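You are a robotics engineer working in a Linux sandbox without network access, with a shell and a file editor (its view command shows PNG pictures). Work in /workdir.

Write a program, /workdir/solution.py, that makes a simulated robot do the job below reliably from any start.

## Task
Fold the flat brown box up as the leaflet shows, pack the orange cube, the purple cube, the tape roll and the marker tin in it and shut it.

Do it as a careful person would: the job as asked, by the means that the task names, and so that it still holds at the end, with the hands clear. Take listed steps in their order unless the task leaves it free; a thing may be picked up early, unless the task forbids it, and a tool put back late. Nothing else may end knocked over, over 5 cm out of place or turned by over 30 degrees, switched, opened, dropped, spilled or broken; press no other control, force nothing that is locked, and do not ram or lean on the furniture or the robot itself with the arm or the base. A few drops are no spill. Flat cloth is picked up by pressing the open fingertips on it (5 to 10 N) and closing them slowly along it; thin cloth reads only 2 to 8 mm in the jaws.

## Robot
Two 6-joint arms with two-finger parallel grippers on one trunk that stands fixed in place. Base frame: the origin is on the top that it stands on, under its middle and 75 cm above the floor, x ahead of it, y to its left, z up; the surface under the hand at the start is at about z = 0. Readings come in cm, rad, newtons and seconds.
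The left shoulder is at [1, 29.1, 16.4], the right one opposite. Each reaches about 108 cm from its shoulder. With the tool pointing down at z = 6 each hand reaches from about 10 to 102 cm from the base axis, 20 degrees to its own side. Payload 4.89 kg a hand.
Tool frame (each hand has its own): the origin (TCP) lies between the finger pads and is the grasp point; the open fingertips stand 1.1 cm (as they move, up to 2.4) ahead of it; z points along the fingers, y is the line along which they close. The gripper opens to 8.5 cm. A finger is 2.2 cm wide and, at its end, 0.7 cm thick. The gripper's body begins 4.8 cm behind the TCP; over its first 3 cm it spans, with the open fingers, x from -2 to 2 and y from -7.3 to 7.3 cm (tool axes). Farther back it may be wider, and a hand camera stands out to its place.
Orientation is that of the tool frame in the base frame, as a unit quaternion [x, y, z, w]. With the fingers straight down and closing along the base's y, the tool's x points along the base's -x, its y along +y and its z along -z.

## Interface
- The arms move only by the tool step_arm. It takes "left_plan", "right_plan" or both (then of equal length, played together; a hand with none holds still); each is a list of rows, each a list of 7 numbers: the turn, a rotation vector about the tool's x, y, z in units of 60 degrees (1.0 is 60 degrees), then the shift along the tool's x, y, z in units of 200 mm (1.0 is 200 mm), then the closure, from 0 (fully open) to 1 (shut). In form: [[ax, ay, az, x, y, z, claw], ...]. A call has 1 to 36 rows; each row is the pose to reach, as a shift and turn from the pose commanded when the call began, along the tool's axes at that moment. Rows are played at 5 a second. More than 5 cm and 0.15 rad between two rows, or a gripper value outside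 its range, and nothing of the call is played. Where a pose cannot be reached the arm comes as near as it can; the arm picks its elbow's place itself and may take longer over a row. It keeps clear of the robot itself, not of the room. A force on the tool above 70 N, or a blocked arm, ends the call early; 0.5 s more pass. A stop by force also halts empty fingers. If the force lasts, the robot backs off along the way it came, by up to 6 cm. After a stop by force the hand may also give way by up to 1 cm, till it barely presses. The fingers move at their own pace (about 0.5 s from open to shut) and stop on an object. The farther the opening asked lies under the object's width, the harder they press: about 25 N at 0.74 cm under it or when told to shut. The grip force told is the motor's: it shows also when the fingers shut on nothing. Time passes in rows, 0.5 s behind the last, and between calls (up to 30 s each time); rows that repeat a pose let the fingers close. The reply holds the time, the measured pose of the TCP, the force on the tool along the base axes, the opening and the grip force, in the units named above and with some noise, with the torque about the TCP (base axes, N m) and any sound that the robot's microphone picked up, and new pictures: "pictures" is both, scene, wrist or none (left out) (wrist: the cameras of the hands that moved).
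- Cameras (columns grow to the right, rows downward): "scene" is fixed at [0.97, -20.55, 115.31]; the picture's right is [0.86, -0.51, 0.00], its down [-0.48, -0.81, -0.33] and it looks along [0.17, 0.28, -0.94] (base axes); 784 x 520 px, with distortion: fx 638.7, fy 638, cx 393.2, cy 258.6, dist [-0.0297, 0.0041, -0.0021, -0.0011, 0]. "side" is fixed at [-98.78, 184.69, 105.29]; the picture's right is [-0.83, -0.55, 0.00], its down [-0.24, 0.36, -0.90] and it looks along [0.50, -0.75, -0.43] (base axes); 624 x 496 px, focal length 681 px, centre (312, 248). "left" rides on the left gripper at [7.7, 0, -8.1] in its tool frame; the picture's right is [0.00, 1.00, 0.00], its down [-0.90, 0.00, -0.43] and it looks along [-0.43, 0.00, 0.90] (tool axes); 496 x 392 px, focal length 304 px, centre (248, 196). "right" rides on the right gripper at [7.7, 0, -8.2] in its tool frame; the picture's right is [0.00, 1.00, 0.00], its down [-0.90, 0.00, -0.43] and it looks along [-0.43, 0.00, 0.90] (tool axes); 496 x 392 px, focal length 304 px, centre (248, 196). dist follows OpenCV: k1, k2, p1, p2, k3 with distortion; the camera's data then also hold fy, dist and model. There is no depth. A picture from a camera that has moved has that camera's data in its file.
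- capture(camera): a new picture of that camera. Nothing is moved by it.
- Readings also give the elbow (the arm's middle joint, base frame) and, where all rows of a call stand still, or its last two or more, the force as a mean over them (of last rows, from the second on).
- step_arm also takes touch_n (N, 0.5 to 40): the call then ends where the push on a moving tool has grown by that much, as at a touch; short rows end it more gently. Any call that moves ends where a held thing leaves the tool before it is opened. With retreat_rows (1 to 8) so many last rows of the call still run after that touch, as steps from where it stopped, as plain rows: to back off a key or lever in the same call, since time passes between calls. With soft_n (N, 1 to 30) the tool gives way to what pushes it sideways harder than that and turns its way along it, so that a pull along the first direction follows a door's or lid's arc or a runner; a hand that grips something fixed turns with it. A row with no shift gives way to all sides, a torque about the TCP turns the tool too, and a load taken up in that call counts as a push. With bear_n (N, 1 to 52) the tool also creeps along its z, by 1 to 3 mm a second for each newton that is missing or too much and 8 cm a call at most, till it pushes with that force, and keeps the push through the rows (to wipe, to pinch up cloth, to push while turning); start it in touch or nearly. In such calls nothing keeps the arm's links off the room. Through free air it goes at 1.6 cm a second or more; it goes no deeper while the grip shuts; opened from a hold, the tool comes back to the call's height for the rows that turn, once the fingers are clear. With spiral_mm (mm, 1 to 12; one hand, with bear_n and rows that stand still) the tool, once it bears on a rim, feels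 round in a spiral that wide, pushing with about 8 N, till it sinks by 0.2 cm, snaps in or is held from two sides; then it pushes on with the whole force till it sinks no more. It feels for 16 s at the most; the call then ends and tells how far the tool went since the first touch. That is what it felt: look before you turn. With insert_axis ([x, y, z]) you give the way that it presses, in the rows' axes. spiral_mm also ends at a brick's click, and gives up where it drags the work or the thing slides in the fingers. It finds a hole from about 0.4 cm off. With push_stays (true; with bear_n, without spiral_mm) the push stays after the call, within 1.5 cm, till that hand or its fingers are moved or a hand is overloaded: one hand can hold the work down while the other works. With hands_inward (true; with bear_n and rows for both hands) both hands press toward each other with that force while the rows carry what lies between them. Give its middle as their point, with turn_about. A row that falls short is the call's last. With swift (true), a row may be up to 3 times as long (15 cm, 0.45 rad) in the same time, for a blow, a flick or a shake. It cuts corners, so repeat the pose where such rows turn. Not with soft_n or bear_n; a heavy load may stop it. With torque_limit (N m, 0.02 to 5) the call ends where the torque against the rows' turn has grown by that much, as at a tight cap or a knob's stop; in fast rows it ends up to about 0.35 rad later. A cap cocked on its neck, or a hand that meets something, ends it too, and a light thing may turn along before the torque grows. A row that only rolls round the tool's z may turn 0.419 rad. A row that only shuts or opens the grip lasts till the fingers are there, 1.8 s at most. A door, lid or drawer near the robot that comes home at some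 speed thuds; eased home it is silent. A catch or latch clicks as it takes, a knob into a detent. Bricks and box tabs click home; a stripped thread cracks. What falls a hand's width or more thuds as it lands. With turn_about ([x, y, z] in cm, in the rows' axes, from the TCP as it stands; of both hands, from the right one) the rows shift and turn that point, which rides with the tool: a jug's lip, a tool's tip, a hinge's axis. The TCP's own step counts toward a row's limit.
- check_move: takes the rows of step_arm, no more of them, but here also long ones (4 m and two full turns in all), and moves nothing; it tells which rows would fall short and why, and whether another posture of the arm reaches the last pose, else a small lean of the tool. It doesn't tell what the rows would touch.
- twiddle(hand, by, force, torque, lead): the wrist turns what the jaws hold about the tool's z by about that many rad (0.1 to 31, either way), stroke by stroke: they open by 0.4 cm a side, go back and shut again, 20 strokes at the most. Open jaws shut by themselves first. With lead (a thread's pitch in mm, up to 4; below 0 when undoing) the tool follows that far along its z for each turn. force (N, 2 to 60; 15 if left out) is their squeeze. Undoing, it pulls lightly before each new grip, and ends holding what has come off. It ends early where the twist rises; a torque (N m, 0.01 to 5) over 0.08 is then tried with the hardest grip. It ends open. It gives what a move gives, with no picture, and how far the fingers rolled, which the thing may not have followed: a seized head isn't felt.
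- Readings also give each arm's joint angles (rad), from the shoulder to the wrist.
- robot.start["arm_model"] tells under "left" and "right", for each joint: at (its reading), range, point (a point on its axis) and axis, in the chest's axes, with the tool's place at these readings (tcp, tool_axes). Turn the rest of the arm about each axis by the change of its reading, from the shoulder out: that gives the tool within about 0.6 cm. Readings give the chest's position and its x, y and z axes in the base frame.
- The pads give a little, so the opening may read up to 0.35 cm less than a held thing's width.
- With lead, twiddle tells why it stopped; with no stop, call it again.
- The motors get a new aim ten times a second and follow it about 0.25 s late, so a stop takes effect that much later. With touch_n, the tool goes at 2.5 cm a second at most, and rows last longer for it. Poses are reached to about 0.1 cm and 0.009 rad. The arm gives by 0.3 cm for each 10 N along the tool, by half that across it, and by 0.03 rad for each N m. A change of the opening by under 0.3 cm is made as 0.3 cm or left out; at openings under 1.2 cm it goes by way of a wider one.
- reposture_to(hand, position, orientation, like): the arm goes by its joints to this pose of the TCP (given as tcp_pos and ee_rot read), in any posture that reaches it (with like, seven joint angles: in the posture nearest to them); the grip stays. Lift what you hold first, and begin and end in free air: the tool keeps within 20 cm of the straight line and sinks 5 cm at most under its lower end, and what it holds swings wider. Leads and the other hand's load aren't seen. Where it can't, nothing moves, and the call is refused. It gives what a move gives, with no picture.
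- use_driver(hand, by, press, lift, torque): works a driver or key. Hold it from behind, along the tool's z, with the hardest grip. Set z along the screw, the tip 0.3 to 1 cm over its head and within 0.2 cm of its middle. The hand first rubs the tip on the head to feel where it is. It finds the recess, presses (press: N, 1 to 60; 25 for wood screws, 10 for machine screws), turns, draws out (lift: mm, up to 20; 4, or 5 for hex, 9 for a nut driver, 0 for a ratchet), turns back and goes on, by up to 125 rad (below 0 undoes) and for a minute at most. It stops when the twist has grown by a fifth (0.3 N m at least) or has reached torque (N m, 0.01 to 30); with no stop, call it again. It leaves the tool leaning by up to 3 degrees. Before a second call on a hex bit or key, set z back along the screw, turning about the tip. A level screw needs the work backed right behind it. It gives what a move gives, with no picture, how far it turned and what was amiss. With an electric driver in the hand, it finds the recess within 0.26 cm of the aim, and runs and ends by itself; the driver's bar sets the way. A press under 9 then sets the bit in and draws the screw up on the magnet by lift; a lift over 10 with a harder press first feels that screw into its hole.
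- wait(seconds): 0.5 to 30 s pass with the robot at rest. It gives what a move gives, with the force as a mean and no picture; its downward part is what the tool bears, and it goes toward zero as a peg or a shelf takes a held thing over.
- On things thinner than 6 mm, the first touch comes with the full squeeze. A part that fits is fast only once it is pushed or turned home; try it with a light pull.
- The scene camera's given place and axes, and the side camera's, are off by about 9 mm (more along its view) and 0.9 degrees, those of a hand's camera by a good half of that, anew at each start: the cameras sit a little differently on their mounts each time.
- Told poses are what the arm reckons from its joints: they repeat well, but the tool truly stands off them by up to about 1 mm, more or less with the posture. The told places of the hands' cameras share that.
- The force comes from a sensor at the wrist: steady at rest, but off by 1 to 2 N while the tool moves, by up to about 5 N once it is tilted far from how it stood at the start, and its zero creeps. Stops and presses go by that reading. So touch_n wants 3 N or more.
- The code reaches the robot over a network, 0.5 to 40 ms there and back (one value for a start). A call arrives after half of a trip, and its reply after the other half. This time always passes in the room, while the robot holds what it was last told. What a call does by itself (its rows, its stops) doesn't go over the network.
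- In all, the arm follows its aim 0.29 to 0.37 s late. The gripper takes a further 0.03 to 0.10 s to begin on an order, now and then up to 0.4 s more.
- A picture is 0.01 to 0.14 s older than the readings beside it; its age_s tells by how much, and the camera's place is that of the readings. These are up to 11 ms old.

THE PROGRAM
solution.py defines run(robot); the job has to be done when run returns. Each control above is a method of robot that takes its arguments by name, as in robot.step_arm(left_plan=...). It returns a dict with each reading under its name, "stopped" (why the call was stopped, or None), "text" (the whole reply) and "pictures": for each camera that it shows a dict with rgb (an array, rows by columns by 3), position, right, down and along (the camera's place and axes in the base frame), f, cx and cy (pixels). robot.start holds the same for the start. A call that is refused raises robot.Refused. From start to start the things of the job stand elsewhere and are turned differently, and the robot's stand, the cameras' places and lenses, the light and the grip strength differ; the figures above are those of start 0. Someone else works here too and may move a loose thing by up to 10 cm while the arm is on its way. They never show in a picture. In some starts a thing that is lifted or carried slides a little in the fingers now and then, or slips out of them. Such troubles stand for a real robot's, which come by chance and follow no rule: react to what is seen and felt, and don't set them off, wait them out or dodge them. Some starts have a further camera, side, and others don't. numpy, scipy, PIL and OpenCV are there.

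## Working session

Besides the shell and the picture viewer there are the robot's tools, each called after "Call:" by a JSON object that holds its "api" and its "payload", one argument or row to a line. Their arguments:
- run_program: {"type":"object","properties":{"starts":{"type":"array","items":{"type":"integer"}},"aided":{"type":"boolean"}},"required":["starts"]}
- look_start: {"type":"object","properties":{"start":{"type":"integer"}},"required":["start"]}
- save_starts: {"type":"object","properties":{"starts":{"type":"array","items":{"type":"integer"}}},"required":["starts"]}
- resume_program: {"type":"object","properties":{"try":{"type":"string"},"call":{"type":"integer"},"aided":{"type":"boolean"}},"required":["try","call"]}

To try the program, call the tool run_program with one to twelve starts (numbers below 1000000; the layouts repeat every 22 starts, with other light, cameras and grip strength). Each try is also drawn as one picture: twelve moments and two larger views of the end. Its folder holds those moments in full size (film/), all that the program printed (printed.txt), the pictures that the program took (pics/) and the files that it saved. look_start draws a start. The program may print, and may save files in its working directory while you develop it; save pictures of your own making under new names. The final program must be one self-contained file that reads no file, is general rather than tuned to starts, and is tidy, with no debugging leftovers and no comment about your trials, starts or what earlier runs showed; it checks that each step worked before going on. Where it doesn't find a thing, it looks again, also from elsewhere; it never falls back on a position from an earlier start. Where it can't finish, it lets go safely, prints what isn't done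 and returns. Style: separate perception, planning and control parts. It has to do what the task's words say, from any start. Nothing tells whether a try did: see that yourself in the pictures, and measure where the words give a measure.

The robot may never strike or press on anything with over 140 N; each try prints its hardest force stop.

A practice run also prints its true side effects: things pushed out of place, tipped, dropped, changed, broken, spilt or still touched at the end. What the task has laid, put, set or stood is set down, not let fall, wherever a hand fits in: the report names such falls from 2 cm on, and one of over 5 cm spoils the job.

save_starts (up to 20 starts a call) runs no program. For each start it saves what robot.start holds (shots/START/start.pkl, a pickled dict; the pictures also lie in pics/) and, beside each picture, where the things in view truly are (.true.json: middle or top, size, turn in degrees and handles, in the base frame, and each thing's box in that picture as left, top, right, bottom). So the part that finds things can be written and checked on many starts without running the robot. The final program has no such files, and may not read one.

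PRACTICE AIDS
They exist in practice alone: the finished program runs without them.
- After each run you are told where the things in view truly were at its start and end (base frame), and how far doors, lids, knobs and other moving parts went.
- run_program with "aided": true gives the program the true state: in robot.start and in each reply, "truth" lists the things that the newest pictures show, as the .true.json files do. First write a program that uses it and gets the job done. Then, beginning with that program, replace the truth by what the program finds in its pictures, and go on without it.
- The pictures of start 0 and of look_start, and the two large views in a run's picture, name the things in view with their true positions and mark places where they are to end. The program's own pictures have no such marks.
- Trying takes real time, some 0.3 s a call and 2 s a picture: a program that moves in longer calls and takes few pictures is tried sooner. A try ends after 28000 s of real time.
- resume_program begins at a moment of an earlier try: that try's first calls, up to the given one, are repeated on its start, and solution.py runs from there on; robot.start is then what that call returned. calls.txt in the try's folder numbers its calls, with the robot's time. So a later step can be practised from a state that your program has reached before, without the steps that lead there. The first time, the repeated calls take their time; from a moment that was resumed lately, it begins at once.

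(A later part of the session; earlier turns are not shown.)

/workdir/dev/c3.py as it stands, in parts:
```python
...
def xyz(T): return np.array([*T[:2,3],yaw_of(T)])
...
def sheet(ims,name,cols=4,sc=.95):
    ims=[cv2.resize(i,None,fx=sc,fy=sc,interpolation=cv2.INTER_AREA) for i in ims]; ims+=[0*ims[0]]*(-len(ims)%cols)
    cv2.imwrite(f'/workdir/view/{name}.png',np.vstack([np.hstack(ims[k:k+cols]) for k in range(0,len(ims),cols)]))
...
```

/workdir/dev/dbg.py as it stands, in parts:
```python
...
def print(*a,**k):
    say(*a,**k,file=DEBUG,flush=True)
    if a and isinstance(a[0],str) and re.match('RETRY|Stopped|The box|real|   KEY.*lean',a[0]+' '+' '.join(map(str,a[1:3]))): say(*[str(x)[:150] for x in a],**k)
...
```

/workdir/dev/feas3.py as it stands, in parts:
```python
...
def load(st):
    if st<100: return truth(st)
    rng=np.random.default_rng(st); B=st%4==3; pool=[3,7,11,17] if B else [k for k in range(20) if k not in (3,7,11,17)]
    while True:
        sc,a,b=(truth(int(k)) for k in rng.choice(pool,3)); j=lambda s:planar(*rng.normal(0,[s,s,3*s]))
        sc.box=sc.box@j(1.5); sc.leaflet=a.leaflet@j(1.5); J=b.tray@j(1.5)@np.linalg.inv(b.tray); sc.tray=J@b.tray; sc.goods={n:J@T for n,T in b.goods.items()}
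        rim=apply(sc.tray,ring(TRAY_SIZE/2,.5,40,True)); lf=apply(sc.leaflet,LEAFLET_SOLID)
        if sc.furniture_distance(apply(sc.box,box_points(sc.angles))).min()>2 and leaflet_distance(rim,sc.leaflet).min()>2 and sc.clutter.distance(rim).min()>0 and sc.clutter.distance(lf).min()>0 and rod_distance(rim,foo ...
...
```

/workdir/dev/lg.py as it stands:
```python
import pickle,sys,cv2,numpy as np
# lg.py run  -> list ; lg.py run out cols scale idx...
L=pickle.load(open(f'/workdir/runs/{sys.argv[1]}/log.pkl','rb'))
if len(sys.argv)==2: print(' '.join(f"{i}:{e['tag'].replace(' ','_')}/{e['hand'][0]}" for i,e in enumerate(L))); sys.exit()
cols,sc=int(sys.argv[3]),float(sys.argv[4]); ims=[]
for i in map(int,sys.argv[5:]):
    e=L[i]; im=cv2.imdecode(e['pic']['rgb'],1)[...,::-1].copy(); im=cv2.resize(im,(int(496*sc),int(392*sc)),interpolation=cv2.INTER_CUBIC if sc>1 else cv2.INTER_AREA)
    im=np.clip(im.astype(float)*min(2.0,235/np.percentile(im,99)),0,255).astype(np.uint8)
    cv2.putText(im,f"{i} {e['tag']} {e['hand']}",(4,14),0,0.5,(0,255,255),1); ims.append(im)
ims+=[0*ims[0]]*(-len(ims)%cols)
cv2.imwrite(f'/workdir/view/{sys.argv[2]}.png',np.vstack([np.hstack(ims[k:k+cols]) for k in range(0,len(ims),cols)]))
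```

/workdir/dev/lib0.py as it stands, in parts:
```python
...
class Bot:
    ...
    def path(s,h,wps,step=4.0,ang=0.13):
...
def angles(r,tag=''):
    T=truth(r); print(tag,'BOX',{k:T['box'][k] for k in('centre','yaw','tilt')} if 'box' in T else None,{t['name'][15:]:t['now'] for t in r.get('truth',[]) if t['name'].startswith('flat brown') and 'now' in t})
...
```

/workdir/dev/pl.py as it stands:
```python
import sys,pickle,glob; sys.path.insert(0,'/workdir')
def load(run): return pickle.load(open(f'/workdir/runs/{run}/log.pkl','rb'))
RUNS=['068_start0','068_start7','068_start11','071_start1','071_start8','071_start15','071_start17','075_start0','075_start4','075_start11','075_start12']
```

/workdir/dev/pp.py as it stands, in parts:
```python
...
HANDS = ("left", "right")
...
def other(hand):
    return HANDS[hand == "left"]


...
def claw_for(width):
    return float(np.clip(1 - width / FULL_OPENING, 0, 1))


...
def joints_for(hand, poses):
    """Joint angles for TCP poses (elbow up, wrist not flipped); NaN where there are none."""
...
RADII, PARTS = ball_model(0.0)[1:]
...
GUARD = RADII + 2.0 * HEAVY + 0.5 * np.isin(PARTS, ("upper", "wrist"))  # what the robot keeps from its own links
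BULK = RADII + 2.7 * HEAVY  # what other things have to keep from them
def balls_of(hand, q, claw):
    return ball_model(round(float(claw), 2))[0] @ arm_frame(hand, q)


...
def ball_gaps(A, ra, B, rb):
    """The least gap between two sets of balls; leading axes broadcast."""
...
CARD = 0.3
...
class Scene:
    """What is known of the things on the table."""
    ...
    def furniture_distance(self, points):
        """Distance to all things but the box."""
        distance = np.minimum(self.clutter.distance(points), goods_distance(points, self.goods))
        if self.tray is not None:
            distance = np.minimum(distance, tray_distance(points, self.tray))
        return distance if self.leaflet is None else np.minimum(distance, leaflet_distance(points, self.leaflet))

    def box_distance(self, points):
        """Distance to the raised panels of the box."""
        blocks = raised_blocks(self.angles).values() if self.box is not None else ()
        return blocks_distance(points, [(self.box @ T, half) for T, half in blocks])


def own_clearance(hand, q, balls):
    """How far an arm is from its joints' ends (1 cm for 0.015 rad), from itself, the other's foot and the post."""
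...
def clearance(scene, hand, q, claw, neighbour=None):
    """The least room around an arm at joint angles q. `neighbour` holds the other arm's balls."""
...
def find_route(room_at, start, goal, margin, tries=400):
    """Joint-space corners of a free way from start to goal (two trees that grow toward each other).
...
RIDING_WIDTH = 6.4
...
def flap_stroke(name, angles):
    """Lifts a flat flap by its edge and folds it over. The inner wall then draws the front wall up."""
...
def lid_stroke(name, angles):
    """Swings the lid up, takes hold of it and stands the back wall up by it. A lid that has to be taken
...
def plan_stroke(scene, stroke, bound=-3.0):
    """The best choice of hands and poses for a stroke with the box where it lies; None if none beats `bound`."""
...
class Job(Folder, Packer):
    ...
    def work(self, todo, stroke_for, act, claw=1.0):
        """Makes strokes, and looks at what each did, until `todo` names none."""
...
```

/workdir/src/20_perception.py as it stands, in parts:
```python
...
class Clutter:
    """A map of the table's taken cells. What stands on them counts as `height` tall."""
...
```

```bash
cd /workdir && for s in 20 21 23 26 27 32 34 36 38 39 41; do echo "== $s"; grep -A4 "^wing\|deeper" runs/093_start$s/debug.txt | grep "^wing\|deeper\|T wing\|T find" | cut -c1-230; done
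```

```text
== 20
wing right wing 2.2 1.3 t 783
       10 1.3 0.88 3.7       22 4.5 1.01 5.4       33 9.5 1.19 6.0       44 14.2 1.29 6.1       56 16.8 1.33 6.6       72 9.4 1.05 6.1       90 0.0 0.8 6.6       155 0.0 0.8 5.9   deeper True 0.8
      T wing LBE=85.8 RBE=85.8 Rwing=144.2 back=44.0 err=(0.3, -0.7, -1, 0) lid=33.2
wing left wing 2.3 1.4 t 822
       10 1.3 0.88 3.1       22 4.5 1.05 5.2       33 10.5 1.36 6.7       44 18.6 1.68 7.5       56 22.2 1.71 8.2       72 11.8 1.29 8.8       90 0.0 0.84 7.7       155 0.0 0.8 6.4   deeper True 0.84
      T wing Lwing=143.5 Rwing=84.0 err=(-0.4, -0.6, 1, 1) lid=31.6
== 21
== 23
wing right wing 2.2 1.3 t 757
       10 1.3 0.84 2.5       22 2.9 0.92 5.8       33 6.1 1.03 6.5       44 8.9 1.03 6.1       56 8.9 1.03 6.3       72 4.7 0.88 7.1       90 0.0 0.84 7.1       155 0.0 0.84 6.0   deeper True 0.84
      T wing LBE=85.6 Rwing=143.1 back=43.5 err=(0.2, -0.1, 0, 0) lid=31.7
wing left wing 2.2 1.3 t 805
       10 1.3 0.88 4.6       22 3.7 0.92 6.2       33 6.1 0.92 5.6       44 6.1 0.92 5.6       56 6.1 0.92 6.1       72 3.2 0.84 7.0       90 0.0 0.84 6.8       155 0.0 0.84 5.7   deeper True 0.84
      T wing Lwing=144.5 Rwing=83.1 back=40.0 err=(-0.3, -1.4, 0, 0) lid=40.2
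== 26
wing right wing 2.1 1.2 t 869
       10 1.3 0.83 3.3       22 2.9 0.91 5.7       33 6.1 1.04 6.6       44 9.5 1.12 7.2       56 11.6 1.12 6.9       72 6.1 0.91 6.4       90 0.0 0.83 6.9       155 0.0 0.83 6.6   deeper True 0.83
      T wing LBE=85.7 RBE=85.7 Rwing=143.4 back=42.6 err=(0.3, -0.1, 0, 0) lid=32.5
wing left wing 2.2 1.3 t 920
       10 1.3 0.88 5.4       22 3.9 0.99 5.3       33 8.2 1.09 7.6       44 10.8 1.12 7.0       56 11.6 1.12 7.6       72 6.1 0.91 6.9       90 0.0 0.83 7.3       155 0.0 0.83 6.2   deeper True 0.83
      T wing Lwing=144.6 Rwing=83.3 back=39.0 err=(-0.2, -1.0, 0, 0) lid=40.3
== 27
wing right wing 2.3 1.7 t 808
       10 1.3 0.88 1.9       22 2.9 0.95 3.4       33 5.8 1.09 6.6       44 9.5 1.24 6.8       56 13.4 1.28 7.6       72 7.6 1.04 7.5       90 0.0 0.88 7.3       155 0.0 0.88 7.0   deeper True 0.88
      T wing LBE=85.7 RBE=85.8 Rwing=143.0 back=43.9 err=(0.4, -0.3, 0, 0) lid=31.5
wing left wing 1.9 1.0 t 857
       10 1.3 0.95 3.8       22 4.3 1.09 5.6       33 9.5 1.36 6.5       44 16.5 1.56 5.0       56 21.7 1.68 6.8       72 11.8 1.33 7.5       90 0.0 0.88 6.8       155 0.0 0.88 6.5   deeper True 0.88
      T wing Lwing=145.0 Rwing=83.0 back=40.0 err=(0.3, -0.6, 2, 0) lid=37.1
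== 32
wing right wing 2.3 1.7 t 819
       10 1.3 0.88 3.3       22 2.9 0.88 5.7       33 4.0 0.91 7.2       44 4.8 0.91 7.2       56 4.8 0.91 6.8       72 2.5 0.88 8.1       90 0.0 0.88 6.8       155 0.0 0.88 6.3   deeper True 0.88
      T wing LBE=85.9 RBE=86.4 Rwing=143.1 back=45.9 err=(0.3, -0.4, 0, 0) lid=29.8
wing left wing 1.9 1.0 t 868
       10 1.3 0.88 5.8       22 2.9 0.88 7.7       33 4.0 0.91 8.4       44 4.8 0.91 7.8       56 4.8 0.91 8.5       72 2.5 0.88 9.8       90 0.0 0.88 9.5       155 0.0 0.88 7.2   deeper True 0.88
      T wing Lwing=144.6 Rwing=83.0 back=41.5 err=(-0.4, -1.6, -1, 0) lid=39.6
== 34
wing right wing 2.3 1.7 t 812
       10 1.3 0.76 3.2       22 2.9 0.84 2.5       33 6.1 1.0 5.7       44 10.3 1.2 7.9       56 15.5 1.32 9.0       72 9.8 1.08 9.0       90 0.0 0.76 7.8       155 0.0 0.72 7.0   deeper False 0.72
      T wing Rwing=148.3 back=27.4 err=(0.4, 0.3, -1, 1) lid=49.8
wing left wing 1.9 1.0 t 856
       10 1.3 0.76 2.5       22 3.7 0.92 4.2       33 9.2 1.24 6.2       44 17.5 1.36 6.0       56 20.7 1.36 7.3       72 10.9 1.0 6.3       90 0.0 0.72 9.7       155 0.0 0.72 7.1   deeper True 0.72
      T wing Lwing=143.8 Rwing=87.4 back=25.3 err=(0.2, -0.2, 1, 0) lid=54.0
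== 36
wing right wing 2.3 1.7 t 825
       10 1.3 0.88 3.2       22 2.9 0.88 5.6       33 4.0 0.91 7.5       44 4.8 0.91 6.9       56 4.8 0.91 7.1       72 2.5 0.88 8.3       90 0.0 0.88 6.2       155 0.0 0.88 6.5   deeper True 0.88
      T wing LBE=85.9 RBE=85.9 Rwing=142.0 back=44.5 err=(0.6, -0.4, 0, 0) lid=31.0
wing left wing 1.9 1.0 t 876
       10 1.3 0.91 4.2       22 3.5 0.91 6.0       33 4.8 0.91 6.2       44 4.8 0.91 6.7       56 4.8 0.91 6.9       72 2.5 0.88 7.2       90 0.0 0.88 8.9       155 0.0 0.88 6.8   deeper True 0.88
      T wing Lwing=144.9 Rwing=82.2 back=40.0 err=(-0.1, -1.6, 0, 0) lid=40.6
== 38
wing right wing 2.3 1.4 t 785
       10 1.3 0.88 4.3       22 3.7 0.96 7.1       33 7.1 1.04 7.5       44 9.2 1.08 7.3       56 10.3 1.08 7.8       72 5.4 0.92 6.9       90 0.0 0.84 7.5       155 0.0 0.84 6.5   deeper True 0.84
      T wing LBE=85.8 RBE=85.8 Rwing=143.9 back=43.5 err=(0.6, -0.3, 0, 1) lid=31.7
wing left wing 2.2 1.3 t 830
       10 1.3 0.92 6.0       22 4.5 0.96 6.5       33 7.1 1.0 6.9       44 8.2 1.0 6.9       56 8.2 1.0 7.0       72 4.3 0.88 6.3       90 0.0 0.84 6.6       155 0.0 0.84 5.2   deeper True 0.84
      T wing Lwing=144.4 Rwing=83.8 back=40.0 err=(-0.3, -1.5, 0, 0) lid=40.6
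== 39
wing right wing 2.2 1.6 t 816
       10 1.3 0.83 5.4       22 2.9 0.86 6.8       33 4.8 0.86 7.0       44 4.8 0.86 7.3       56 4.8 0.86 7.1       72 2.5 0.83 6.4       90 0.0 0.79 6.2       155 0.0 0.79 5.4   deeper True 0.83
      T wing LBE=85.4 RBE=85.4 Rwing=145.6 back=42.1 err=(0.1, -0.3, 0, 0) lid=34.1
wing left wing 1.8 0.9 t 860
       10 1.3 0.86 6.7       22 4.3 0.86 5.9       33 5.8 0.86 6.1       44 5.8 0.86 6.2       56 5.8 0.86 5.7       72 3.1 0.83 4.6       90 0.0 0.83 5.8       155 0.0 0.83 5.2   deeper True 0.79
      T wing Lwing=145.9 Rwing=85.3 back=40.1 err=(-0.3, -0.2, 0, 0) lid=35.7
== 41
wing right wing 2.3 1.7 t 791
       10 1.3 0.88 2.5       22 2.9 0.91 5.5       33 4.8 0.91 5.9       44 4.8 0.91 6.5       56 4.8 0.91 6.2       72 2.5 0.88 7.9       90 0.0 0.88 6.4       155 0.0 0.88 5.9   deeper True 0.88
      T wing LBE=86.0 RBE=86.0 Rwing=144.5 back=46.3 err=(0.4, -0.3, 0, 0) lid=29.0
wing left wing 1.9 1.0 t 840
       10 1.3 0.88 4.9       22 2.9 0.91 5.6       33 4.8 0.91 4.7       44 4.8 0.91 6.3       56 4.8 0.91 9.1       72 2.5 0.88 9.8       90 0.0 0.88 8.8       155 0.0 0.88 6.5   deeper True 0.88
      T wing Lwing=144.0 Rwing=84.3 back=41.4 err=(-0.3, -1.6, 0, 0) lid=39.4
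```

```bash
cd /workdir && for s in 21 29; do echo "== $s"; tail -42 runs/093_start$s/debug.txt | grep -v "= find" | cut -c1-170 | head -32; done; echo == 41; grep -B8 -A6 "no free way" runs/093_start41/debug.txt | cut -c1-170;  echo == 34; grep -B14 -A14 "no place with" runs/093_start34/debug.txt | cut -c1-170
```

```text
== 21
   fit 1.0 0.99 141.0 {'flap': 59}
      T find_box err=(-0.0, 0.3, 0, 0) flap=56.9
  move to [ 6. 15.] 75.0 for right wing 1.0
   confirm 1.0 1.0 32.5 0.1 0.1
      T confirm_box err=(-0.1, 0.3, 0, 0)
   view left 0.69 0
   fit 1.0 0.99 119.0 {}
      T find_box err=(0.1, 0.2, 0, 0)
plan right wing left 1.3 0.1 off 0 z [ 0.3 -0.2 -0.9] t 748
RETRY the left hand has no free way to its work
   view left 0.75 0
   fit 1.0 0.98 132.0 {'back': 8, 'lid': -7, 'flap': 63}
      T find_box err=(-0.1, 0.0, 0, 0)
plan right wing left 1.0 0.1 off 0 z [ 0.2 -0.2 -1. ] t 760
RETRY the left hand has no free way to its work
   view left 0.82 0
   fit 1.0 0.98 142.5 {'back': 9, 'lid': -9, 'flap': 63}
      T find_box err=(-0.1, 0.0, 0, 0)
plan right wing left 1.0 0.1 off 0 z [ 0.2 -0.2 -1. ] t 767
RETRY the left hand has no free way to its work
   view left 0.82 0
   fit 1.0 0.98 142.0 {'back': 9, 'lid': -8, 'flap': 64}
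      T find_box err=(-0.1, 0.0, 0, 0)
plan right wing left 1.0 0.1 off 0 z [ 0.2 -0.2 -1. ] t 775
RETRY the left hand has no free way to its work
   view left 0.82 0
   fit 1.0 0.98 140.0 {'back': 9, 'lid': -8, 'flap': 63}
      T find_box err=(-0.1, 0.0, 0, 0)
plan right wing left 1.0 0.1 off 0 z [ 0.2 -0.2 -1. ] t 782
RETRY the left hand has no free way to its work
   view left 0.82 0
   fit 1.0 0.98 139.5 {'back': 9, 'lid': -8, 'flap': 64}
== 29
   press [-3.3 10.3 39.2] [ 1.1  4.5 40.1] [-0.01  0.01 -0.01]
   pin [3.  4.9 0.5] [ 0.2 -0.  -1. ] [ 1.1  4.5 40.1]
   arc [-5.  -6.8  5.8] F [-0.5 -1.3  4.8] w 0.0 call 229
   down [-4.8 -8.   2.8] F [ 0.2 14.4 18.1] w 5.59 call 231
   pinch [-5.  -9.   2.5] F [-1.8  7.  12.4] w 2.65 call 232
   pinched [-5.  -9.6  2. ] F [-0.4 -0.1  0.6] w 0.92 call 237
   press [-4.5  7.  46.8] [-4.1  3.  45.6] [-0.03  0.02 -0.01]
   pin [ 6.  -9.4  5.5] [ 0.  0. -1.] [-4.1  3.  45.6]
   KEY 246 heard click, click
   SOUND 246 heard: click, click
   ratchet [ 6.  -9.4  5.2] F [ 0.8  7.3 46.2] w 0.0 call 251
      T ratchet LFE=89.6 Lside=89.5 RFE=89.6 Rside=89.5 err=(-0.0, 0.1, 1, 0) front=89.6 inner=87.6 rim=92.9
   view left 0.76 0
   fit 1.0 0.99 147.0 {'front': 89, 'inner': 90}
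      T find_box err=(0.0, 0.1, 0, 0) rim=91.0
plan flap left 2.0 1.4 off 0 z [ 0.  0. -1.] t 592
RETRY the left hand has no free way to its work
   view right 0.79 0
   fit 1.0 0.99 156.0 {'flap': -2}
      T find_box err=(0.1, 0.2, 0, 0)
plan flap left 1.8 1.2 off 0 z [ 0.  0. -1.] t 598
RETRY the left hand has no free way to its work
   view right 0.83 0
   fit 1.0 0.99 155.5 {'flap': -2}
      T find_box err=(0.0, 0.1, 0, 0)
plan flap left 1.9 1.3 off 0 z [ 0.  0. -1.] t 599
RETRY the left hand has no free way to its work
   view right 0.83 0
   fit 1.0 0.99 157.0 {'flap': -2}
      T find_box err=(0.1, 0.2, 0, 0)
plan flap left 1.8 1.2 off 0 z [ 0.  0. -1.] t 601
RETRY the left hand has no free way to its work
== 41
      T find_box Rside=84.8 err=(-0.3, 0.2, -1, 0)
plan left back ear left 3.0 3.0 off 0 z [ 0.  0. -1.] t 402
   KEY 163 left hand out of reach, approached as far as the arm can row 9 (row 9: joint 2 at its end (1 is at the shoulder); short by 0.6 cm and 0.017 rad)
STOP out of reach [-0.73 -1.66  1.95  0.09  1.36 -2.87] [1.2  0.1  1.29 1.4  1.57 0.83]
   KEY 164 left hand out of reach, approached as far as the arm can row 13 (row 13: joint 2 at its end (1 is at the shoulder); short by 1.7 cm and 0.052 rad)
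STOP out of reach [-0.76 -1.66  1.96  0.09  1.39 -2.89] [1.2  0.1  1.29 1.4  1.57 0.83]
   KEY 166 left hand out of reach, approached as far as the arm can row 8 (row 8: joint 6 at its end (1 is at the shoulder); short by 2.6 cm and 0.035 rad)
STOP out of reach [ 0.31 -1.04  2.2   1.04  1.47 -1.85] [0.8  0.1  1.3  1.4  1.57 0.83]
RETRY the left hand has no free way to its work
   view left 0.67 0
   fit 0.99 0.98 109.5 {'left back ear': -8}
     = find_box True call 168 log 37 ([11.4, 14.2], 55)
      T find_box err=(-0.3, 0.4, 0, 0)
plan left back ear left 3.0 3.0 off 0 z [ 0.  0. -1.] t 417
   confirm 1.0 0.99 65.0 0.31 0.2
== 34
      T find_box err=(0.0, 0.0, 0, 0)
plan flap left 3.0 3.0 off 0 z [ 0.  0. -1.] t 613
   confirm 0.95 0.99 58.5 0.11 0.1
      T confirm_box err=(-0.0, 0.1, 0, 0)
   press [ -3.6 -13.2  47.3] [ 0.  -4.4 47.7] [ 0.   -0.02  0.  ]
   pin [-5.9 18.6  0.2] [ 0.  0. -1.] [ 0.  -4.4 47.7]
   edge [ 0.01 38.39 -0.23] [ 0.   3.8 -0.6]
   edge [ 0.01 38.37 -0.23] [ 0.5 10.1 -0.1]
   edge [ 0.02 38.33 -0.22] [ 1.2 14.4  0.2]
   peak [-0.1 33.3  3.6] F [ 5.  -1.5 19.2] w 0.0 call 272
   view left 0.75 0
   fit 1.0 0.99 109.0 {'flap': 62}
     = find_box True call 276 log 51 ([28.8, 17.9], 90)
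      T find_box err=(-0.0, -0.0, 0, 0) flap=58.9
RETRY there is no place with room for the right wing
   view left 0.83 0
   fit 1.0 0.98 115.0 {'back': 7, 'lid': -7, 'flap': 64}
     = find_box True call 279 log 52 ([28.7, 18.0], 90)
      T find_box err=(0.1, 0.1, 0, 0)
  move to [ 6. 15.] 75.0 for right wing 1.0
   confirm 1.0 1.0 16.0 0.09 0.1
      T confirm_box err=(-0.0, 0.1, 0, 0)
   view left 0.72 0
   fit 1.0 0.98 144.0 {}
     = find_box True call 290 log 54 ([6.0, 15.1], 75)
      T find_box err=(0.1, 0.0, 0, 0)
plan right wing left 1.3 0.1 off 0 z [ 0.3 -0.2 -0.9] t 715
   confirm 1.0 0.98 89.0 0.15 0.2
      T confirm_box err=(0.1, 0.2, 0, 0) lid=-1.9
```

```bash
cd /workdir && for s in 23 38 32; do echo "== $s"; grep -B4 -A3 "no longer" runs/093_start$s/debug.txt | cut -c1-170 | head -24; done; echo == 36;  grep -B5 -A8 "do not pass" runs/093_start36/debug.txt | cut -c1-170; python3 dev/lg.py 093_start23 | tail -c 700; echo; tail -22 runs/093_start34/debug.txt | cut -c1-170
```

```text
== 23
   pattern tape roll 0.98
pack marker tin left 2.5 1.7 t 962
   pattern marker tin 0.72
   pattern marker tin on the table 0.73
RETRY the marker tin is no longer where it was seen
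   view left 0.84 0
   pattern marker tin 0.91
pack marker tin left 2.5 1.7 t 969
   pattern marker tin 0.72
   pattern marker tin on the table 0.73
RETRY the marker tin is no longer where it was seen
   view left 0.84 0
   pattern marker tin 0.91
pack marker tin left 2.5 1.7 t 974
   pattern marker tin 0.72
   pattern marker tin on the table 0.73
RETRY the marker tin is no longer where it was seen
   view left 0.84 0
   pattern marker tin 0.91
pack marker tin left 2.5 1.7 t 980
   pattern marker tin 0.72
   pattern marker tin on the table 0.73
RETRY the marker tin is no longer where it was seen
   view left 0.84 0
== 38
   pattern tape roll 0.83
pack marker tin left 2.0 2.0 t 1007
   pattern marker tin 0.72
   pattern marker tin on the table 0.73
RETRY the marker tin is no longer where it was seen
   view left 0.84 0
   pattern marker tin 1.0
pack marker tin left 2.0 2.0 t 1015
   pattern marker tin 0.72
   pattern marker tin on the table 0.73
RETRY the marker tin is no longer where it was seen
   view left 0.84 0
   pattern marker tin 1.0
pack marker tin left 2.0 2.0 t 1023
== 32
   pattern tape roll 0.74
pack marker tin right 2.2 1.3 t 992
   pattern marker tin 0.72
   pattern marker tin on the table 0.73
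RETRY the marker tin is no longer where it was seen
   view right 0.84 0
   pattern marker tin 0.97
pack marker tin right 2.2 1.3 t 1006
== 36
   fit 1.0 0.98 129.0 {'back': 45, 'lid': 21, 'flap': 104}
     = find_box True call 382 log 73 ([21.5, 21.0], 95)
      T find_box Lwing=84.9 back=43.7 err=(0.1, -0.1, 0, 0) flap=104.1 lid=22.6
pack orange cube right 2.5 2.5 t 920
   pattern orange cube 1.0
RETRY the fingers do not pass the orange cube
   view right 0.82 0
   pattern orange cube 1.0
pack orange cube right 1.9 1.9 t 935
   pattern orange cube 1.0
   took orange cube 3.39 33.8 [0.8 0.  0.3]
   confirm 1.0 0.99 21.5 0.16 0.1
      T confirm_box err=(0.2, -0.1, 0, 0)
   put orange cube [-3.84 -3.64  0.49] 3.39 [0.3 0.3 0.2]
60:check/r 61:check/r 62:inspect/l 63:take/r 64:confirm_box/r 65:put/r 66:take/r 67:confirm_box/r 68:put/r 69:confirm_box/r 70:inspect/r 71:take/l 72:confirm_box/l 73:put/l 74:take/l 75:search/l 76:take/l 77:search/l 78:take/l 79:search/l 80:take/l 81:search/l 82:take/l 83:search/l 84:take/l 85:confirm_box/l 86:put/l 87:count_goods/l 88:confirm_box/l 89:inspect/l 90:confirm_box/l 91:confirm_box/r 92:check/l 93:check/l 94:check/l 95:inspect/l 96:confirm_box/l 97:confirm_box/r 98:check/l 99:check/l 100:check/l 101:inspect/l 102:confirm_box/l 103:confirm_box/r 104:check/l 105:check/l 106:check/l 107:inspect/l 108:confirm_box/l 109:confirm_box/r 110:check/l 111:check/l 112:check/l 113:inspect/l

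   fit 0.66 0.83 218.5 {}
     = find_box False call 489 log 99 ([25.4, 14.0], 85)
      T find_box err=(-1.0, 0.1, 0, 0)
RETRY the box is not seen as it should be
   view right 0.83 0
   fit 0.59 0.89 108.5 {'back': 74, 'lid': 53}
     = find_box False call 491 log 100 ([25.4, 14.0], 85)
      T find_box err=(-1.0, 0.1, 0, 0)
   view right 0.8 0
   fit 0.62 0.88 187.0 {'back': 88, 'lid': 51}
     = find_box False call 493 log 101 ([25.4, 14.0], 85)
      T find_box err=(-1.0, 0.1, 0, 0)
   view right 0.76 0
   fit 0.66 0.92 215.0 {'back': 52, 'lid': 114}
     = find_box False call 495 log 102 ([25.4, 14.0], 85)
      T find_box err=(-1.0, 0.1, 0, 0)
   view right 0.77 0
   fit 0.69 0.93 218.5 {'back': 53, 'lid': 111}
     = find_box False call 497 log 103 ([25.4, 14.0], 85)
      T find_box err=(-1.0, 0.1, 0, 0)
Stopped, because the box is not seen as it should be. Not done: shut the box
real 1342.05051612854
```

```bash
cd /workdir && python3 dev/lg.py 093_start23 out 3 1.0 74 76 84 && cp view/out.png view/b.png && python3 dev/lg.py 093_start34 | tail -c 500;  python3 dev/lg.py 093_start34 out 4 0.8 95 96 97 98 99 100 101 102; awk '/^plan shut/{c++} c>=1' runs/093_start34/debug.txt | head -30| cut -c1-170; grep -n "^plan right wing\|^plan left wing\|^wing\|T find_box.*back\|T held" runs/093_start34/debug.txt
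```

```text
6:put/r 67:take/r 68:confirm_box/r 69:put/r 70:take/l 71:confirm_box/l 72:put/l 73:take/l 74:confirm_box/l 75:put/l 76:count_goods/l 77:confirm_box/l 78:inspect/l 79:confirm_box/l 80:confirm_box/r 81:check/l 82:check/l 83:inspect/l 84:confirm_box/l 85:confirm_box/r 86:check/l 87:check/l 88:check/l 89:check/l 90:check/l 91:check/l 92:inspect/l 93:inspect/l 94:confirm_box/l 95:confirm_box/r 96:inspect/r 97:inspect/l 98:inspect/l 99:inspect/r 100:inspect/r 101:inspect/r 102:inspect/r 103:inspect/r
plan shut left 1.5 1.3 off -2 z [-0.  -0.2 -1. ] t 1039
   confirm 1.0 0.91 150.5 0.25 0.1
      T confirm_box err=(0.1, 0.1, 0, 0)
   push [-2.1 14.1  5.5] F [-0.4  3.   4.3] w 0.0 call 443
      T push back=30.6 err=(0.1, 0.1, 0, 0) lid=80.9
   push [-2.  11.8  7.9] F [0.1 9.8 1. ] w 0.0 call 445
      T push LBE=86.8 RBE=86.9 back=52.2 err=(0.1, 0.4, 0, 2) lid=65.1
RETRY the lid is caught
   view left 0.79 0
   fit 1.0 0.94 112.5 {'back': 38, 'lid': 68}
     = find_box True call 451 log 83 ([25.5, 15.1], 85)
      T find_box err=(0.1, -0.1, 0, 0) lid=69.9 rim=91.7
plan shut left 1.5 1.3 off -2 z [-0.  -0.2 -1. ] t 1077
   confirm 1.0 0.84 121.5 0.03 0.0
      T confirm_box err=(0.1, -0.1, 0, 0)
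   push [-2.1 14.2  5.4] F [0.4 0.6 1.9] w 0.0 call 459
      T push LBE=84.9 Lwing=79.9 RBE=85.0 back=35.6 err=(0.1, -0.1, 0, 0) lid=77.6
   push [-2.1 11.9  7.8] F [0.1 8.  0.8] w 0.0 call 461
      T push LBE=86.6 Lwing=77.7 RBE=86.7 back=50.4 err=(0.0, 0.4, 0, 1) lid=66.7
   push [-2.1  8.1  8.4] F [0.  7.6 2.6] w 0.0 call 463
      T push LBE=88.8 Lwing=47.7 RBE=103.3 back=77.9 err=(0.0, 0.4, 0, 0) lid=57.6
   push [-2.   5.   7.8] F [-0.5  1.1  1.2] w 0.0 call 465
      T push Lwing=19.1 back=85.5 err=(0.1, 0.2, 0, 0) lid=70.4
   push [-2.1 -5.   5.5] F [1.  3.2 8.8] w 0.0 call 467
      T push Lwing=-19.5 err=(0.1, -0.0, 0, 0) lid=92.4
   shut [-2.1 -5.   5.5] F [ 0.5 -0.6  1.6] w 0.0 call 470
      T shut err=(0.1, 0.1, 0, 0)
   view left 0.8 0
   fit 0.63 0.9 109.0 {'back': 89, 'lid': 40}
     = find_box False call 475 log 92 ([25.5, 15.1], 85)
177:plan right wing left 1.3 0.1 off 0 z [ 0.3 -0.2 -0.9] t 715
194:      T held err=(0.1, 0.2, 0, 0) flap=172.0 lid=46.2
196:wing right wing 2.3 1.7 t 812
202:wing left wing 1.9 1.0 t 856
210:      T find_box Lwing=83.9 back=22.7 err=(0.1, -0.2, 1, 0) flap=104.3
```

View /workdir/view/b.png

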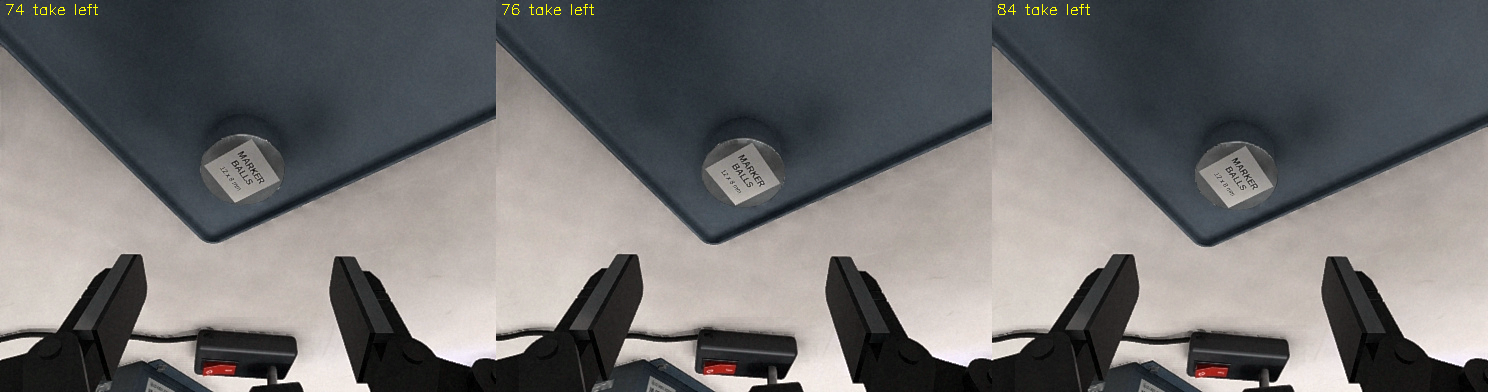

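View /workdir/view/out.png

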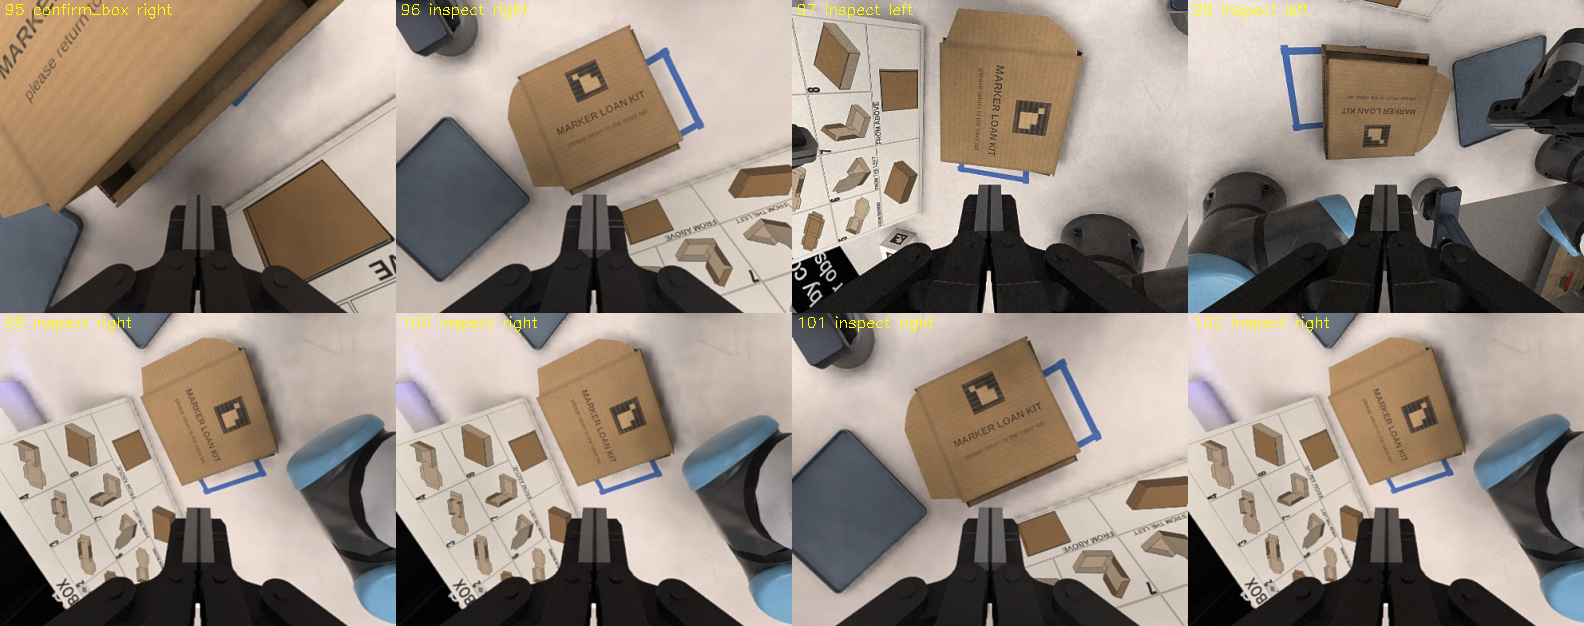

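```bash
cd /workdir && for s in 20 23 26 27 32 34 36 38 39 41; do echo "== $s $(grep -h '^plan right wing\|^plan left wing' runs/093_start$s/debug.txt | tr '\n' ';')"; grep -A4 "   grip " runs/093_start$s/debug.txt | cut -c1-150; done; sed -n 177,196p runs/093_start34/debug.txt
```

```text
== 20 plan right wing left 3.0 2.0 off 2 z [ 0.  -0.2 -1. ] t 711;
   grip 0.84 17.7
   back up [ 2.1  9.6 20.1] F [-0.1  5.7 -1.9] w 1.23 call 325
      T back up LBE=90.0 err=(0.1, 0.3, 0, 0) flap=166.6 lid=-2.7
   held [ 2.  17.  18.4] F [-0.5 -0.1 -1. ] w 0.8 call 329
      T held err=(0.1, -0.0, 0, 0) flap=172.0 lid=26.2
== 23 plan right wing left 1.0 0.1 off 0 z [ 0.2 -0.2 -1. ] t 672;
   grip 0.88 28.6
   back up [-0.   9.7 20. ] F [0.2 7.8 2.2] w 0.99 call 316
      T back up err=(-0.1, 0.3, 0, 0) flap=172.0 lid=-2.3
   held [ 0.  17.  18.2] F [ 0.5 -1.1  1.2] w 0.84 call 320
      T held err=(-0.2, 0.0, 0, 0) lid=29.1
== 26 plan right wing left 1.1 0.2 off 0 z [ 0.2 -0.2 -1. ] t 781;
   grip 0.88 22.4
   back up [-0.   9.8 20.1] F [0.9 6.4 3. ] w 1.09 call 353
      T back up err=(-0.1, 0.3, 0, 0) flap=170.2 inner=88.0 lid=-2.9 rim=91.2
   held [ 0.  17.1 18.2] F [-0.2 -1.2 -0.1] w 0.83 call 357
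      T held err=(0.0, -0.0, 0, 0) flap=172.0 lid=29.2
== 27 plan right wing left 1.2 0.0 off 0 z [ 0.3 -0.2 -0.9] t 708;
   grip 0.92 3.7
   grip 0.88 11.4
   back up [-0.   9.7 20. ] F [ 0.8  7.3 -4. ] w 1.51 call 316
      T back up err=(-0.0, 0.1, -1, 0) flap=164.7 lid=-2.2
   held [-0.  17.1 18.4] F [0.6 1.7 0.4] w 0.88 call 320
      T held err=(0.1, -0.3, 0, 0) flap=172.0 lid=25.8
== 32 plan right wing left 1.2 0.0 off 0 z [ 0.3 -0.2 -0.9] t 732;
   grip 0.88 38.8
   back up [-0.1  9.8 19.9] F [-2.3  6.4 -7.2] w 0.91 call 338
      T back up err=(0.1, 0.4, 0, 0) flap=172.0 lid=-3.2
   held [ 0.  17.1 18.4] F [ 0.6 -0.4 -0.4] w 0.88 call 342
      T held err=(0.0, -0.4, 0, 0) lid=26.9
== 34 plan right wing left 1.3 0.1 off 0 z [ 0.3 -0.2 -0.9] t 715;
   grip 0.84 3.8
   grip 0.8 14.0
   back up [-0.   9.6 20.1] F [-1.4  4.3  0.9] w 1.72 call 323
      T back up err=(0.1, 0.3, 0, 0) flap=157.5 inner=87.0 lid=34.3
   held [ 0.  17.1 18.2] F [-1.8 -0.7 -0.9] w 0.76 call 327
      T held err=(0.1, 0.2, 0, 0) flap=172.0 lid=46.2
== 36 plan right wing left 2.8 1.6 off 0 z [ 0.3 -0.2 -0.9] t 730;
   grip 0.88 9.2
   grip 0.88 15.2
   back up [-0.1  9.9 19.9] F [ 0.3 10.4 -3.5] w 1.29 call 337
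      T back up err=(0.1, 0.2, 0, 0) flap=170.3 inner=88.5 lid=-3.1 rim=90.6
   held [ 0.  17.1 18.4] F [1.1 0.5 1.4] w 0.88 call 341
      T held err=(0.2, -0.4, 1, 0) flap=172.0 lid=27.1
== 38 plan right wing left 1.1 0.2 off 0 z [ 0.2 -0.2 -1. ] t 692;
   grip 0.88 24.2
   back up [ 0.   9.8 20.1] F [1.1 8.  1.7] w 1.12 call 318
      T back up err=(0.0, 0.1, 0, 0) flap=169.8 inner=88.4 lid=-2.3 rim=90.8
   held [ 0.  17.1 18.2] F [ 0.1 -1.3 -0.5] w 0.84 call 322
      T held err=(0.0, -0.0, 0, 0) flap=172.0 lid=29.6
== 39 plan right wing left 2.3 2.0 off 0 z [ 0.  -0.2 -1. ] t 742;
   grip 0.83 23.2
   back up [ 0.1  9.8 20. ] F [0.  8.8 3.1] w 1.01 call 330
      T back up err=(-0.1, 0.4, 0, 0) flap=171.0 inner=92.0 lid=-3.1 rim=87.2
   held [ 0.  17.  18.2] F [ 1.1 -0.5  1.8] w 0.83 call 334
      T held err=(-0.1, 0.0, 0, 0) lid=29.4
== 41 plan right wing left 1.3 0.1 off 0 z [ 0.3 -0.2 -0.9] t 704;
   grip 0.88 32.5
   back up [-0.   9.7 19.9] F [ 0.1  6.7 -7.2] w 0.94 call 325
      T back up err=(-0.0, 0.6, -1, 0) flap=172.0 lid=-3.1
   held [-0.  17.1 18.3] F [-0.4 -0.4 -1.3] w 0.88 call 329
      T held err=(0.2, -0.3, 0, 0) lid=26.3
plan right wing left 1.3 0.1 off 0 z [ 0.3 -0.2 -0.9] t 715
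   confirm 1.0 0.98 89.0 0.15 0.2
      T confirm_box err=(0.1, 0.2, 0, 0) lid=-1.9
   press [-6.1 -9.7 39.8] [-2.8 -2.3 38.5] [-0.01 -0.02  0.  ]
   pin [ 0.  -2.9  0.7] [ 0.   0.4 -0.9] [-2.8 -2.3 38.5]
   bears True [ 0.02 -0.26 -1.2 ]
   on [ 0.  30.5 -0.1] F [-2.9  2.3 -0.6] w 6.48 call 304
      T on err=(0.1, 0.3, 0, 0) flap=82.8
   ridden [ 0.1  3.3 17.6] F [-1.9  0.6  0. ] w 6.44 call 306
      T ridden err=(0.1, 0.3, 0, 0) flap=59.0 lid=110.6
   press [-0.6  0.7 24.6] [ 2.3  0.5 24.1] [0. 0. 0.]
STOP stopped in row 5 (left hand): the held thing left the tool; the commanded pose is now the measured one [ 1.67 -0.32  2.22  1.57  1.63 -0.15] [ 1.08  0.42  2.    2.33  1.16 -1.81]
   grip 0.84 3.8
   grip 0.8 14.0
   back up [-0.   9.6 20.1] F [-1.4  4.3  0.9] w 1.72 call 323
      T back up err=(0.1, 0.3, 0, 0) flap=157.5 inner=87.0 lid=34.3
   held [ 0.  17.1 18.2] F [-1.8 -0.7 -0.9] w 0.76 call 327
      T held err=(0.1, 0.2, 0, 0) flap=172.0 lid=46.2
  move to [22. 11.] 35.0 for right wing 2.3
wing right wing 2.3 1.7 t 812
```

```bash
cd /workdir && cat dev/r1.py | head -40; cat > dev/rt.py <<'E'
import sys; sys.path.insert(0,'/workdir/dev')
from c3 import *
def scene_of(e): return Scene(e['box'],dict(e['angles']),e['leaflet'],e['tray'],Clutter(e['clutter'],9.0),e['goods'],e['packed'])
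def parts(sc,hand,q,claw,nb):
    b=balls_of(hand,q,claw); m=b[3:]
    f=lambda d:(round(float((d-BULK[3:]).min()),1),str(PARTS[3:][(d-BULK[3:]).argmin()]))
    return dict(own=own_clearance(hand,q,b).round(1).item(),box=f(sc.box_distance(m)),furn=f(sc.furniture_distance(m)),table=f(m[:,2]-CARD),nb=ball_gaps(b,GUARD,nb,GUARD).round(1).item())
if __name__=='__main__':
  for r,st in (('093_start21',lambda a:lid_stroke('right wing',a)),('093_start29',lambda a:flap_stroke('flap',a))):
    L=load(r)
    for e in (L[-5],L[-1]):
        sc=scene_of(e); 
        if '21' in r: sc.angles.update(back=0,lid=0,flap=60)
        plan=plan_stroke(sc,st(sc.angles)); rp=e['reply']
        Q={h:np.delete(rp[h+'_joint angles'],2) for h in HANDS}; B={h:balls_of(h,Q[h],e['claw'][h]) for h in HANDS}
        print(r,xyz(sc.box),plan.hand,plan.room,Q)
        for h,T,c in ((plan.hand,plan.work[0],claw_for(RIDING_WIDTH) if '21' in r else 1.0),(other(plan.hand),plan.helps[0][0],1.0)):
            q=joints_for(h,sc.box@T); print('  ',h,'goal',q,(sc.box@T)[:3,3],parts(sc,h,q,c,B[other(h)]),'\n      start',parts(sc,h,Q[h],c,B[other(h)]))
            ra=lambda q:clearance(sc,h,q,c,B[other(h)])
            for m in (2.3,1.2,0.6):
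                t=time.time(); w=find_route(ra,Q[h],q,m); print('      route',m,w is not None and len(w),round(time.time()-t,1))
E
OMP_NUM_THREADS=1 python3 dev/rt.py
```

```text
from c3 import *
def scene_of(e): return Scene(e['box'],{**Scene().angles,**e['angles']},e['leaflet'],e['tray'],Clutter(e['clutter'],9.0),dict(e['goods']),dict(e['packed']))
def joints(e,h): return np.delete(e['reply'][h+'_joint angles'],2)
def why(sc,hand,q,claw,nb):
    b=balls_of(hand,q,claw); m=b[3:]
    f=lambda v:(round(float(v.min()),1),str(PARTS[3:][v.argmin()]))
    d=np.linalg.norm(b[:,None]-nb,axis=-1)-GUARD[:,None]-GUARD; i,j=np.unravel_index(d.argmin(),d.shape)
    return dict(own=own_clearance(hand,q,b).round(1),box=f(sc.box_distance(m)-BULK[3:]),furn=f(sc.furniture_distance(m)-BULK[3:]),nb=(d.min().round(1),str(PARTS[i]),str(PARTS[j])))
if __name__=='__main__':
    L=load('083_start9'); e=L[16]; sc=scene_of(e); r=e['reply']; hold=np.linalg.inv(sc.box)@pose(r['right_tcp_pos'],Rotation.from_quat(r['right_ee_rot']).as_matrix())
    p=plan_stroke(sc,wing_stroke('left wing',sc.angles,'right',hold)); g=joints_for('left',sc.box@p.helps[0][0]); q=joints(e,'left'); nb=balls_of('right',joints(e,'right'),.94)
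    print(q,g,joints(e,'right'),p.room); print(why(sc,'left',q,1,nb)); print(why(sc,'left',g,1,nb))
    room=lambda q:clearance(sc,'left',q,1.,nb); print(room(joint_line(q,g,.1)))
    for n in (400,1500): t=time.time(); w=find_route(room,q,g,n); print(w and len(w),time.time()-t)
    L=load('081_start9'); e=L[68]; sc=scene_of(e); t=Table(sc); t.explore(); way=t.way_to((0,52,39)); hand,keys,count,claw=plan_slide(sc,way); print(hand,count,len(way),keys[0][:3,3],keys[0][:3,2])
    g=joints_for(hand,sc.box@keys[0]); nb=balls_of(other(hand),joints(e,other(hand)),1.); print(joints(e,hand),g,why(sc,hand,g,claw,nb),why(sc,hand,joints(e,hand),claw,nb))
093_start21 [ 6.05 15.12 74.85] left 1.2912618583255568 {'left': array([ 1.59, -0.56,  1.96,  1.4 ,  1.58,  2.63]), 'right': array([ 1.08,  0.21,  1.85,  1.97,  1.16, -1.81])}
   left goal [2.27 0.07 2.11 1.79 1.57 0.47] [-26.94  23.45  10.17] {'own': 9.2, 'box': (4.5, 'pad'), 'furn': (-0.1, 'shoulder'), 'table': (7.4, 'shoulder'), 'nb': 14.800000190734863} 
      start {'own': 4.6, 'box': (9.9, 'shoulder'), 'furn': (4.9, 'shoulder'), 'table': (7.4, 'shoulder'), 'nb': 14.0}
      route 2.3 15 0.1
      route 1.2 15 0.1
      route 0.6 14 0.1
   right goal [ 1.08  0.31  1.93  2.14  1.16 -1.82] [ 9.87 14.08  9.46] {'own': 8.5, 'box': (5.5, 'pad'), 'furn': (12.6, 'shoulder'), 'table': (6.9, 'pad'), 'nb': 14.300000190734863} 
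      start {'own': 11.5, 'box': (10.5, 'pad'), 'furn': (12.6, 'shoulder'), 'table': (7.4, 'shoulder'), 'nb': 14.800000190734863}
      route 2.3 2 0.0
      route 1.2 2 0.0
      route 0.6 2 0.0
093_start21 [ 6.16 14.92 75.09] left 1.0449547103875698 {'left': array([ 1.58, -0.56,  1.95,  1.4 ,  1.57,  2.63]), 'right': array([ 1.08,  0.11,  1.59,  1.61,  1.17, -1.81])}
   left goal [ 2.31 -0.    2.19  1.96  1.64  0.5 ] [-26.81  23.39  10.25] {'own': 11.9, 'box': (4.5, 'pad'), 'furn': (-0.3, 'shoulder'), 'table': (7.4, 'shoulder'), 'nb': 17.399999618530273} 
      start {'own': 4.3, 'box': (10.0, 'shoulder'), 'furn': (4.9, 'shoulder'), 'table': (7.4, 'shoulder'), 'nb': 9.399999618530273}
      route 2.3 14 0.1
      route 1.2 14 0.1
      route 0.6 14 0.1
   right goal [ 1.08  0.3   1.94  2.14  1.16 -1.83] [ 9.99 13.9   9.46] {'own': 8.5, 'box': (5.5, 'pad'), 'furn': (12.6, 'shoulder'), 'table': (6.9, 'pad'), 'nb': 14.5} 
      start {'own': 14.0, 'box': (23.6, 'pad'), 'furn': (12.6, 'shoulder'), 'table': (7.4, 'shoulder'), 'nb': 10.0}
      route 2.3 2 0.0
      route 1.2 2 0.0
      route 0.6 2 0.0
093_start29 [11.86 15.22 65.02] left 1.9523983001708984 {'left': array([ 1.86, -0.83,  2.31,  1.55,  1.87, -0.24]), 'right': array([ 1.04,  0.06,  2.15,  2.38,  1.56, -0.09])}
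   left goal [ 2.37 -0.34  2.5   2.16  1.57 -2.78] [-23.68  31.77  10.36] {'own': 10.0, 'box': (13.9, 'shoulder'), 'furn': (-0.6, 'shoulder'), 'table': (7.4, 'shoulder'), 'nb': 24.399999618530273} 
      start {'own': 9.9, 'box': (12.1, 'shoulder'), 'furn': (3.0, 'shoulder'), 'table': (7.4, 'shoulder'), 'nb': 22.299999237060547}
      route 2.3 13 0.3
      route 1.2 18 0.1
      route 0.6 13 0.1
   right goal [ 1.37  0.45  1.79  2.34  1.16 -2.89] [-4.22 22.71  9.46] {'own': 3.0, 'box': (6.7, 'hand'), 'furn': (10.4, 'shoulder'), 'table': (6.8, 'pad'), 'nb': 3.0} 
      start {'own': 11.2, 'box': (5.5, 'pad'), 'furn': (10.5, 'shoulder'), 'table': (7.4, 'shoulder'), 'nb': 22.299999237060547}
      route 2.3 2 0.0
      route 1.2 2 0.0
      route 0.6 2 0.0
093_start29 [11.77 15.22 65.26] left 1.8486433029174805 {'left': array([ 1.86, -0.8 ,  2.12,  1.4 ,  1.87, -0.24]), 'right': array([1.17, 0.01, 1.63, 1.68, 1.26, 0.13])}
   left goal [ 2.37 -0.33  2.5   2.17  1.57 -2.78] [-23.83  31.62  10.36] {'own': 10.2, 'box': (13.9, 'shoulder'), 'furn': (-0.6, 'shoulder'), 'table': (7.4, 'shoulder'), 'nb': 12.199999809265137} 
      start {'own': 9.3, 'box': (12.1, 'shoulder'), 'furn': (3.0, 'shoulder'), 'table': (7.4, 'shoulder'), 'nb': 8.5}
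      route 2.3 13 0.3
      route 1.2 18 0.1
      route 0.6 13 0.1
   right goal [ 1.37  0.44  1.79  2.34  1.16 -2.89] [-4.34 22.64  9.46] {'own': 3.0, 'box': (6.7, 'hand'), 'furn': (10.4, 'shoulder'), 'table': (6.8, 'pad'), 'nb': 3.0} 
      start {'own': 8.8, 'box': (26.2, 'pad'), 'furn': (10.5, 'shoulder'), 'table': (7.4, 'shoulder'), 'nb': 8.800000190734863}
      route 2.3 2 0.0
      route 1.2 2 0.0
      route 0.6 2 0.0
```

```bash
cd /workdir && cat > dev/cl.py <<'E'
import sys; sys.path.insert(0,'/workdir/dev')
from c3 import *
ims=[]
for r in sys.argv[1:]:
    e=load(r)[-1]; im=np.dstack([255-200*e['clutter'].astype('u1')]*3); im=cv2.resize(im,None,fx=3,fy=3,interpolation=0)
    P=lambda x,y:(int((y+110)*3),int((x+20)*3))
    for c,rad in (((6,42),9),((6,-42),9),((0,0),5)): cv2.circle(im,P(*c),rad*3,(255,0,0),1)
    cv2.putText(im,r,(4,14),0,0.5,(0,0,255),1); ims.append(im[::-1,::-1].copy())
sheet(ims,'a',2,1.0)
E
python3 dev/cl.py 093_start21 093_start29 093_start20 093_start39; python3 dev/lg.py 093_start29 out 3 1.0 2 3 4
```

```text
(no output)
```

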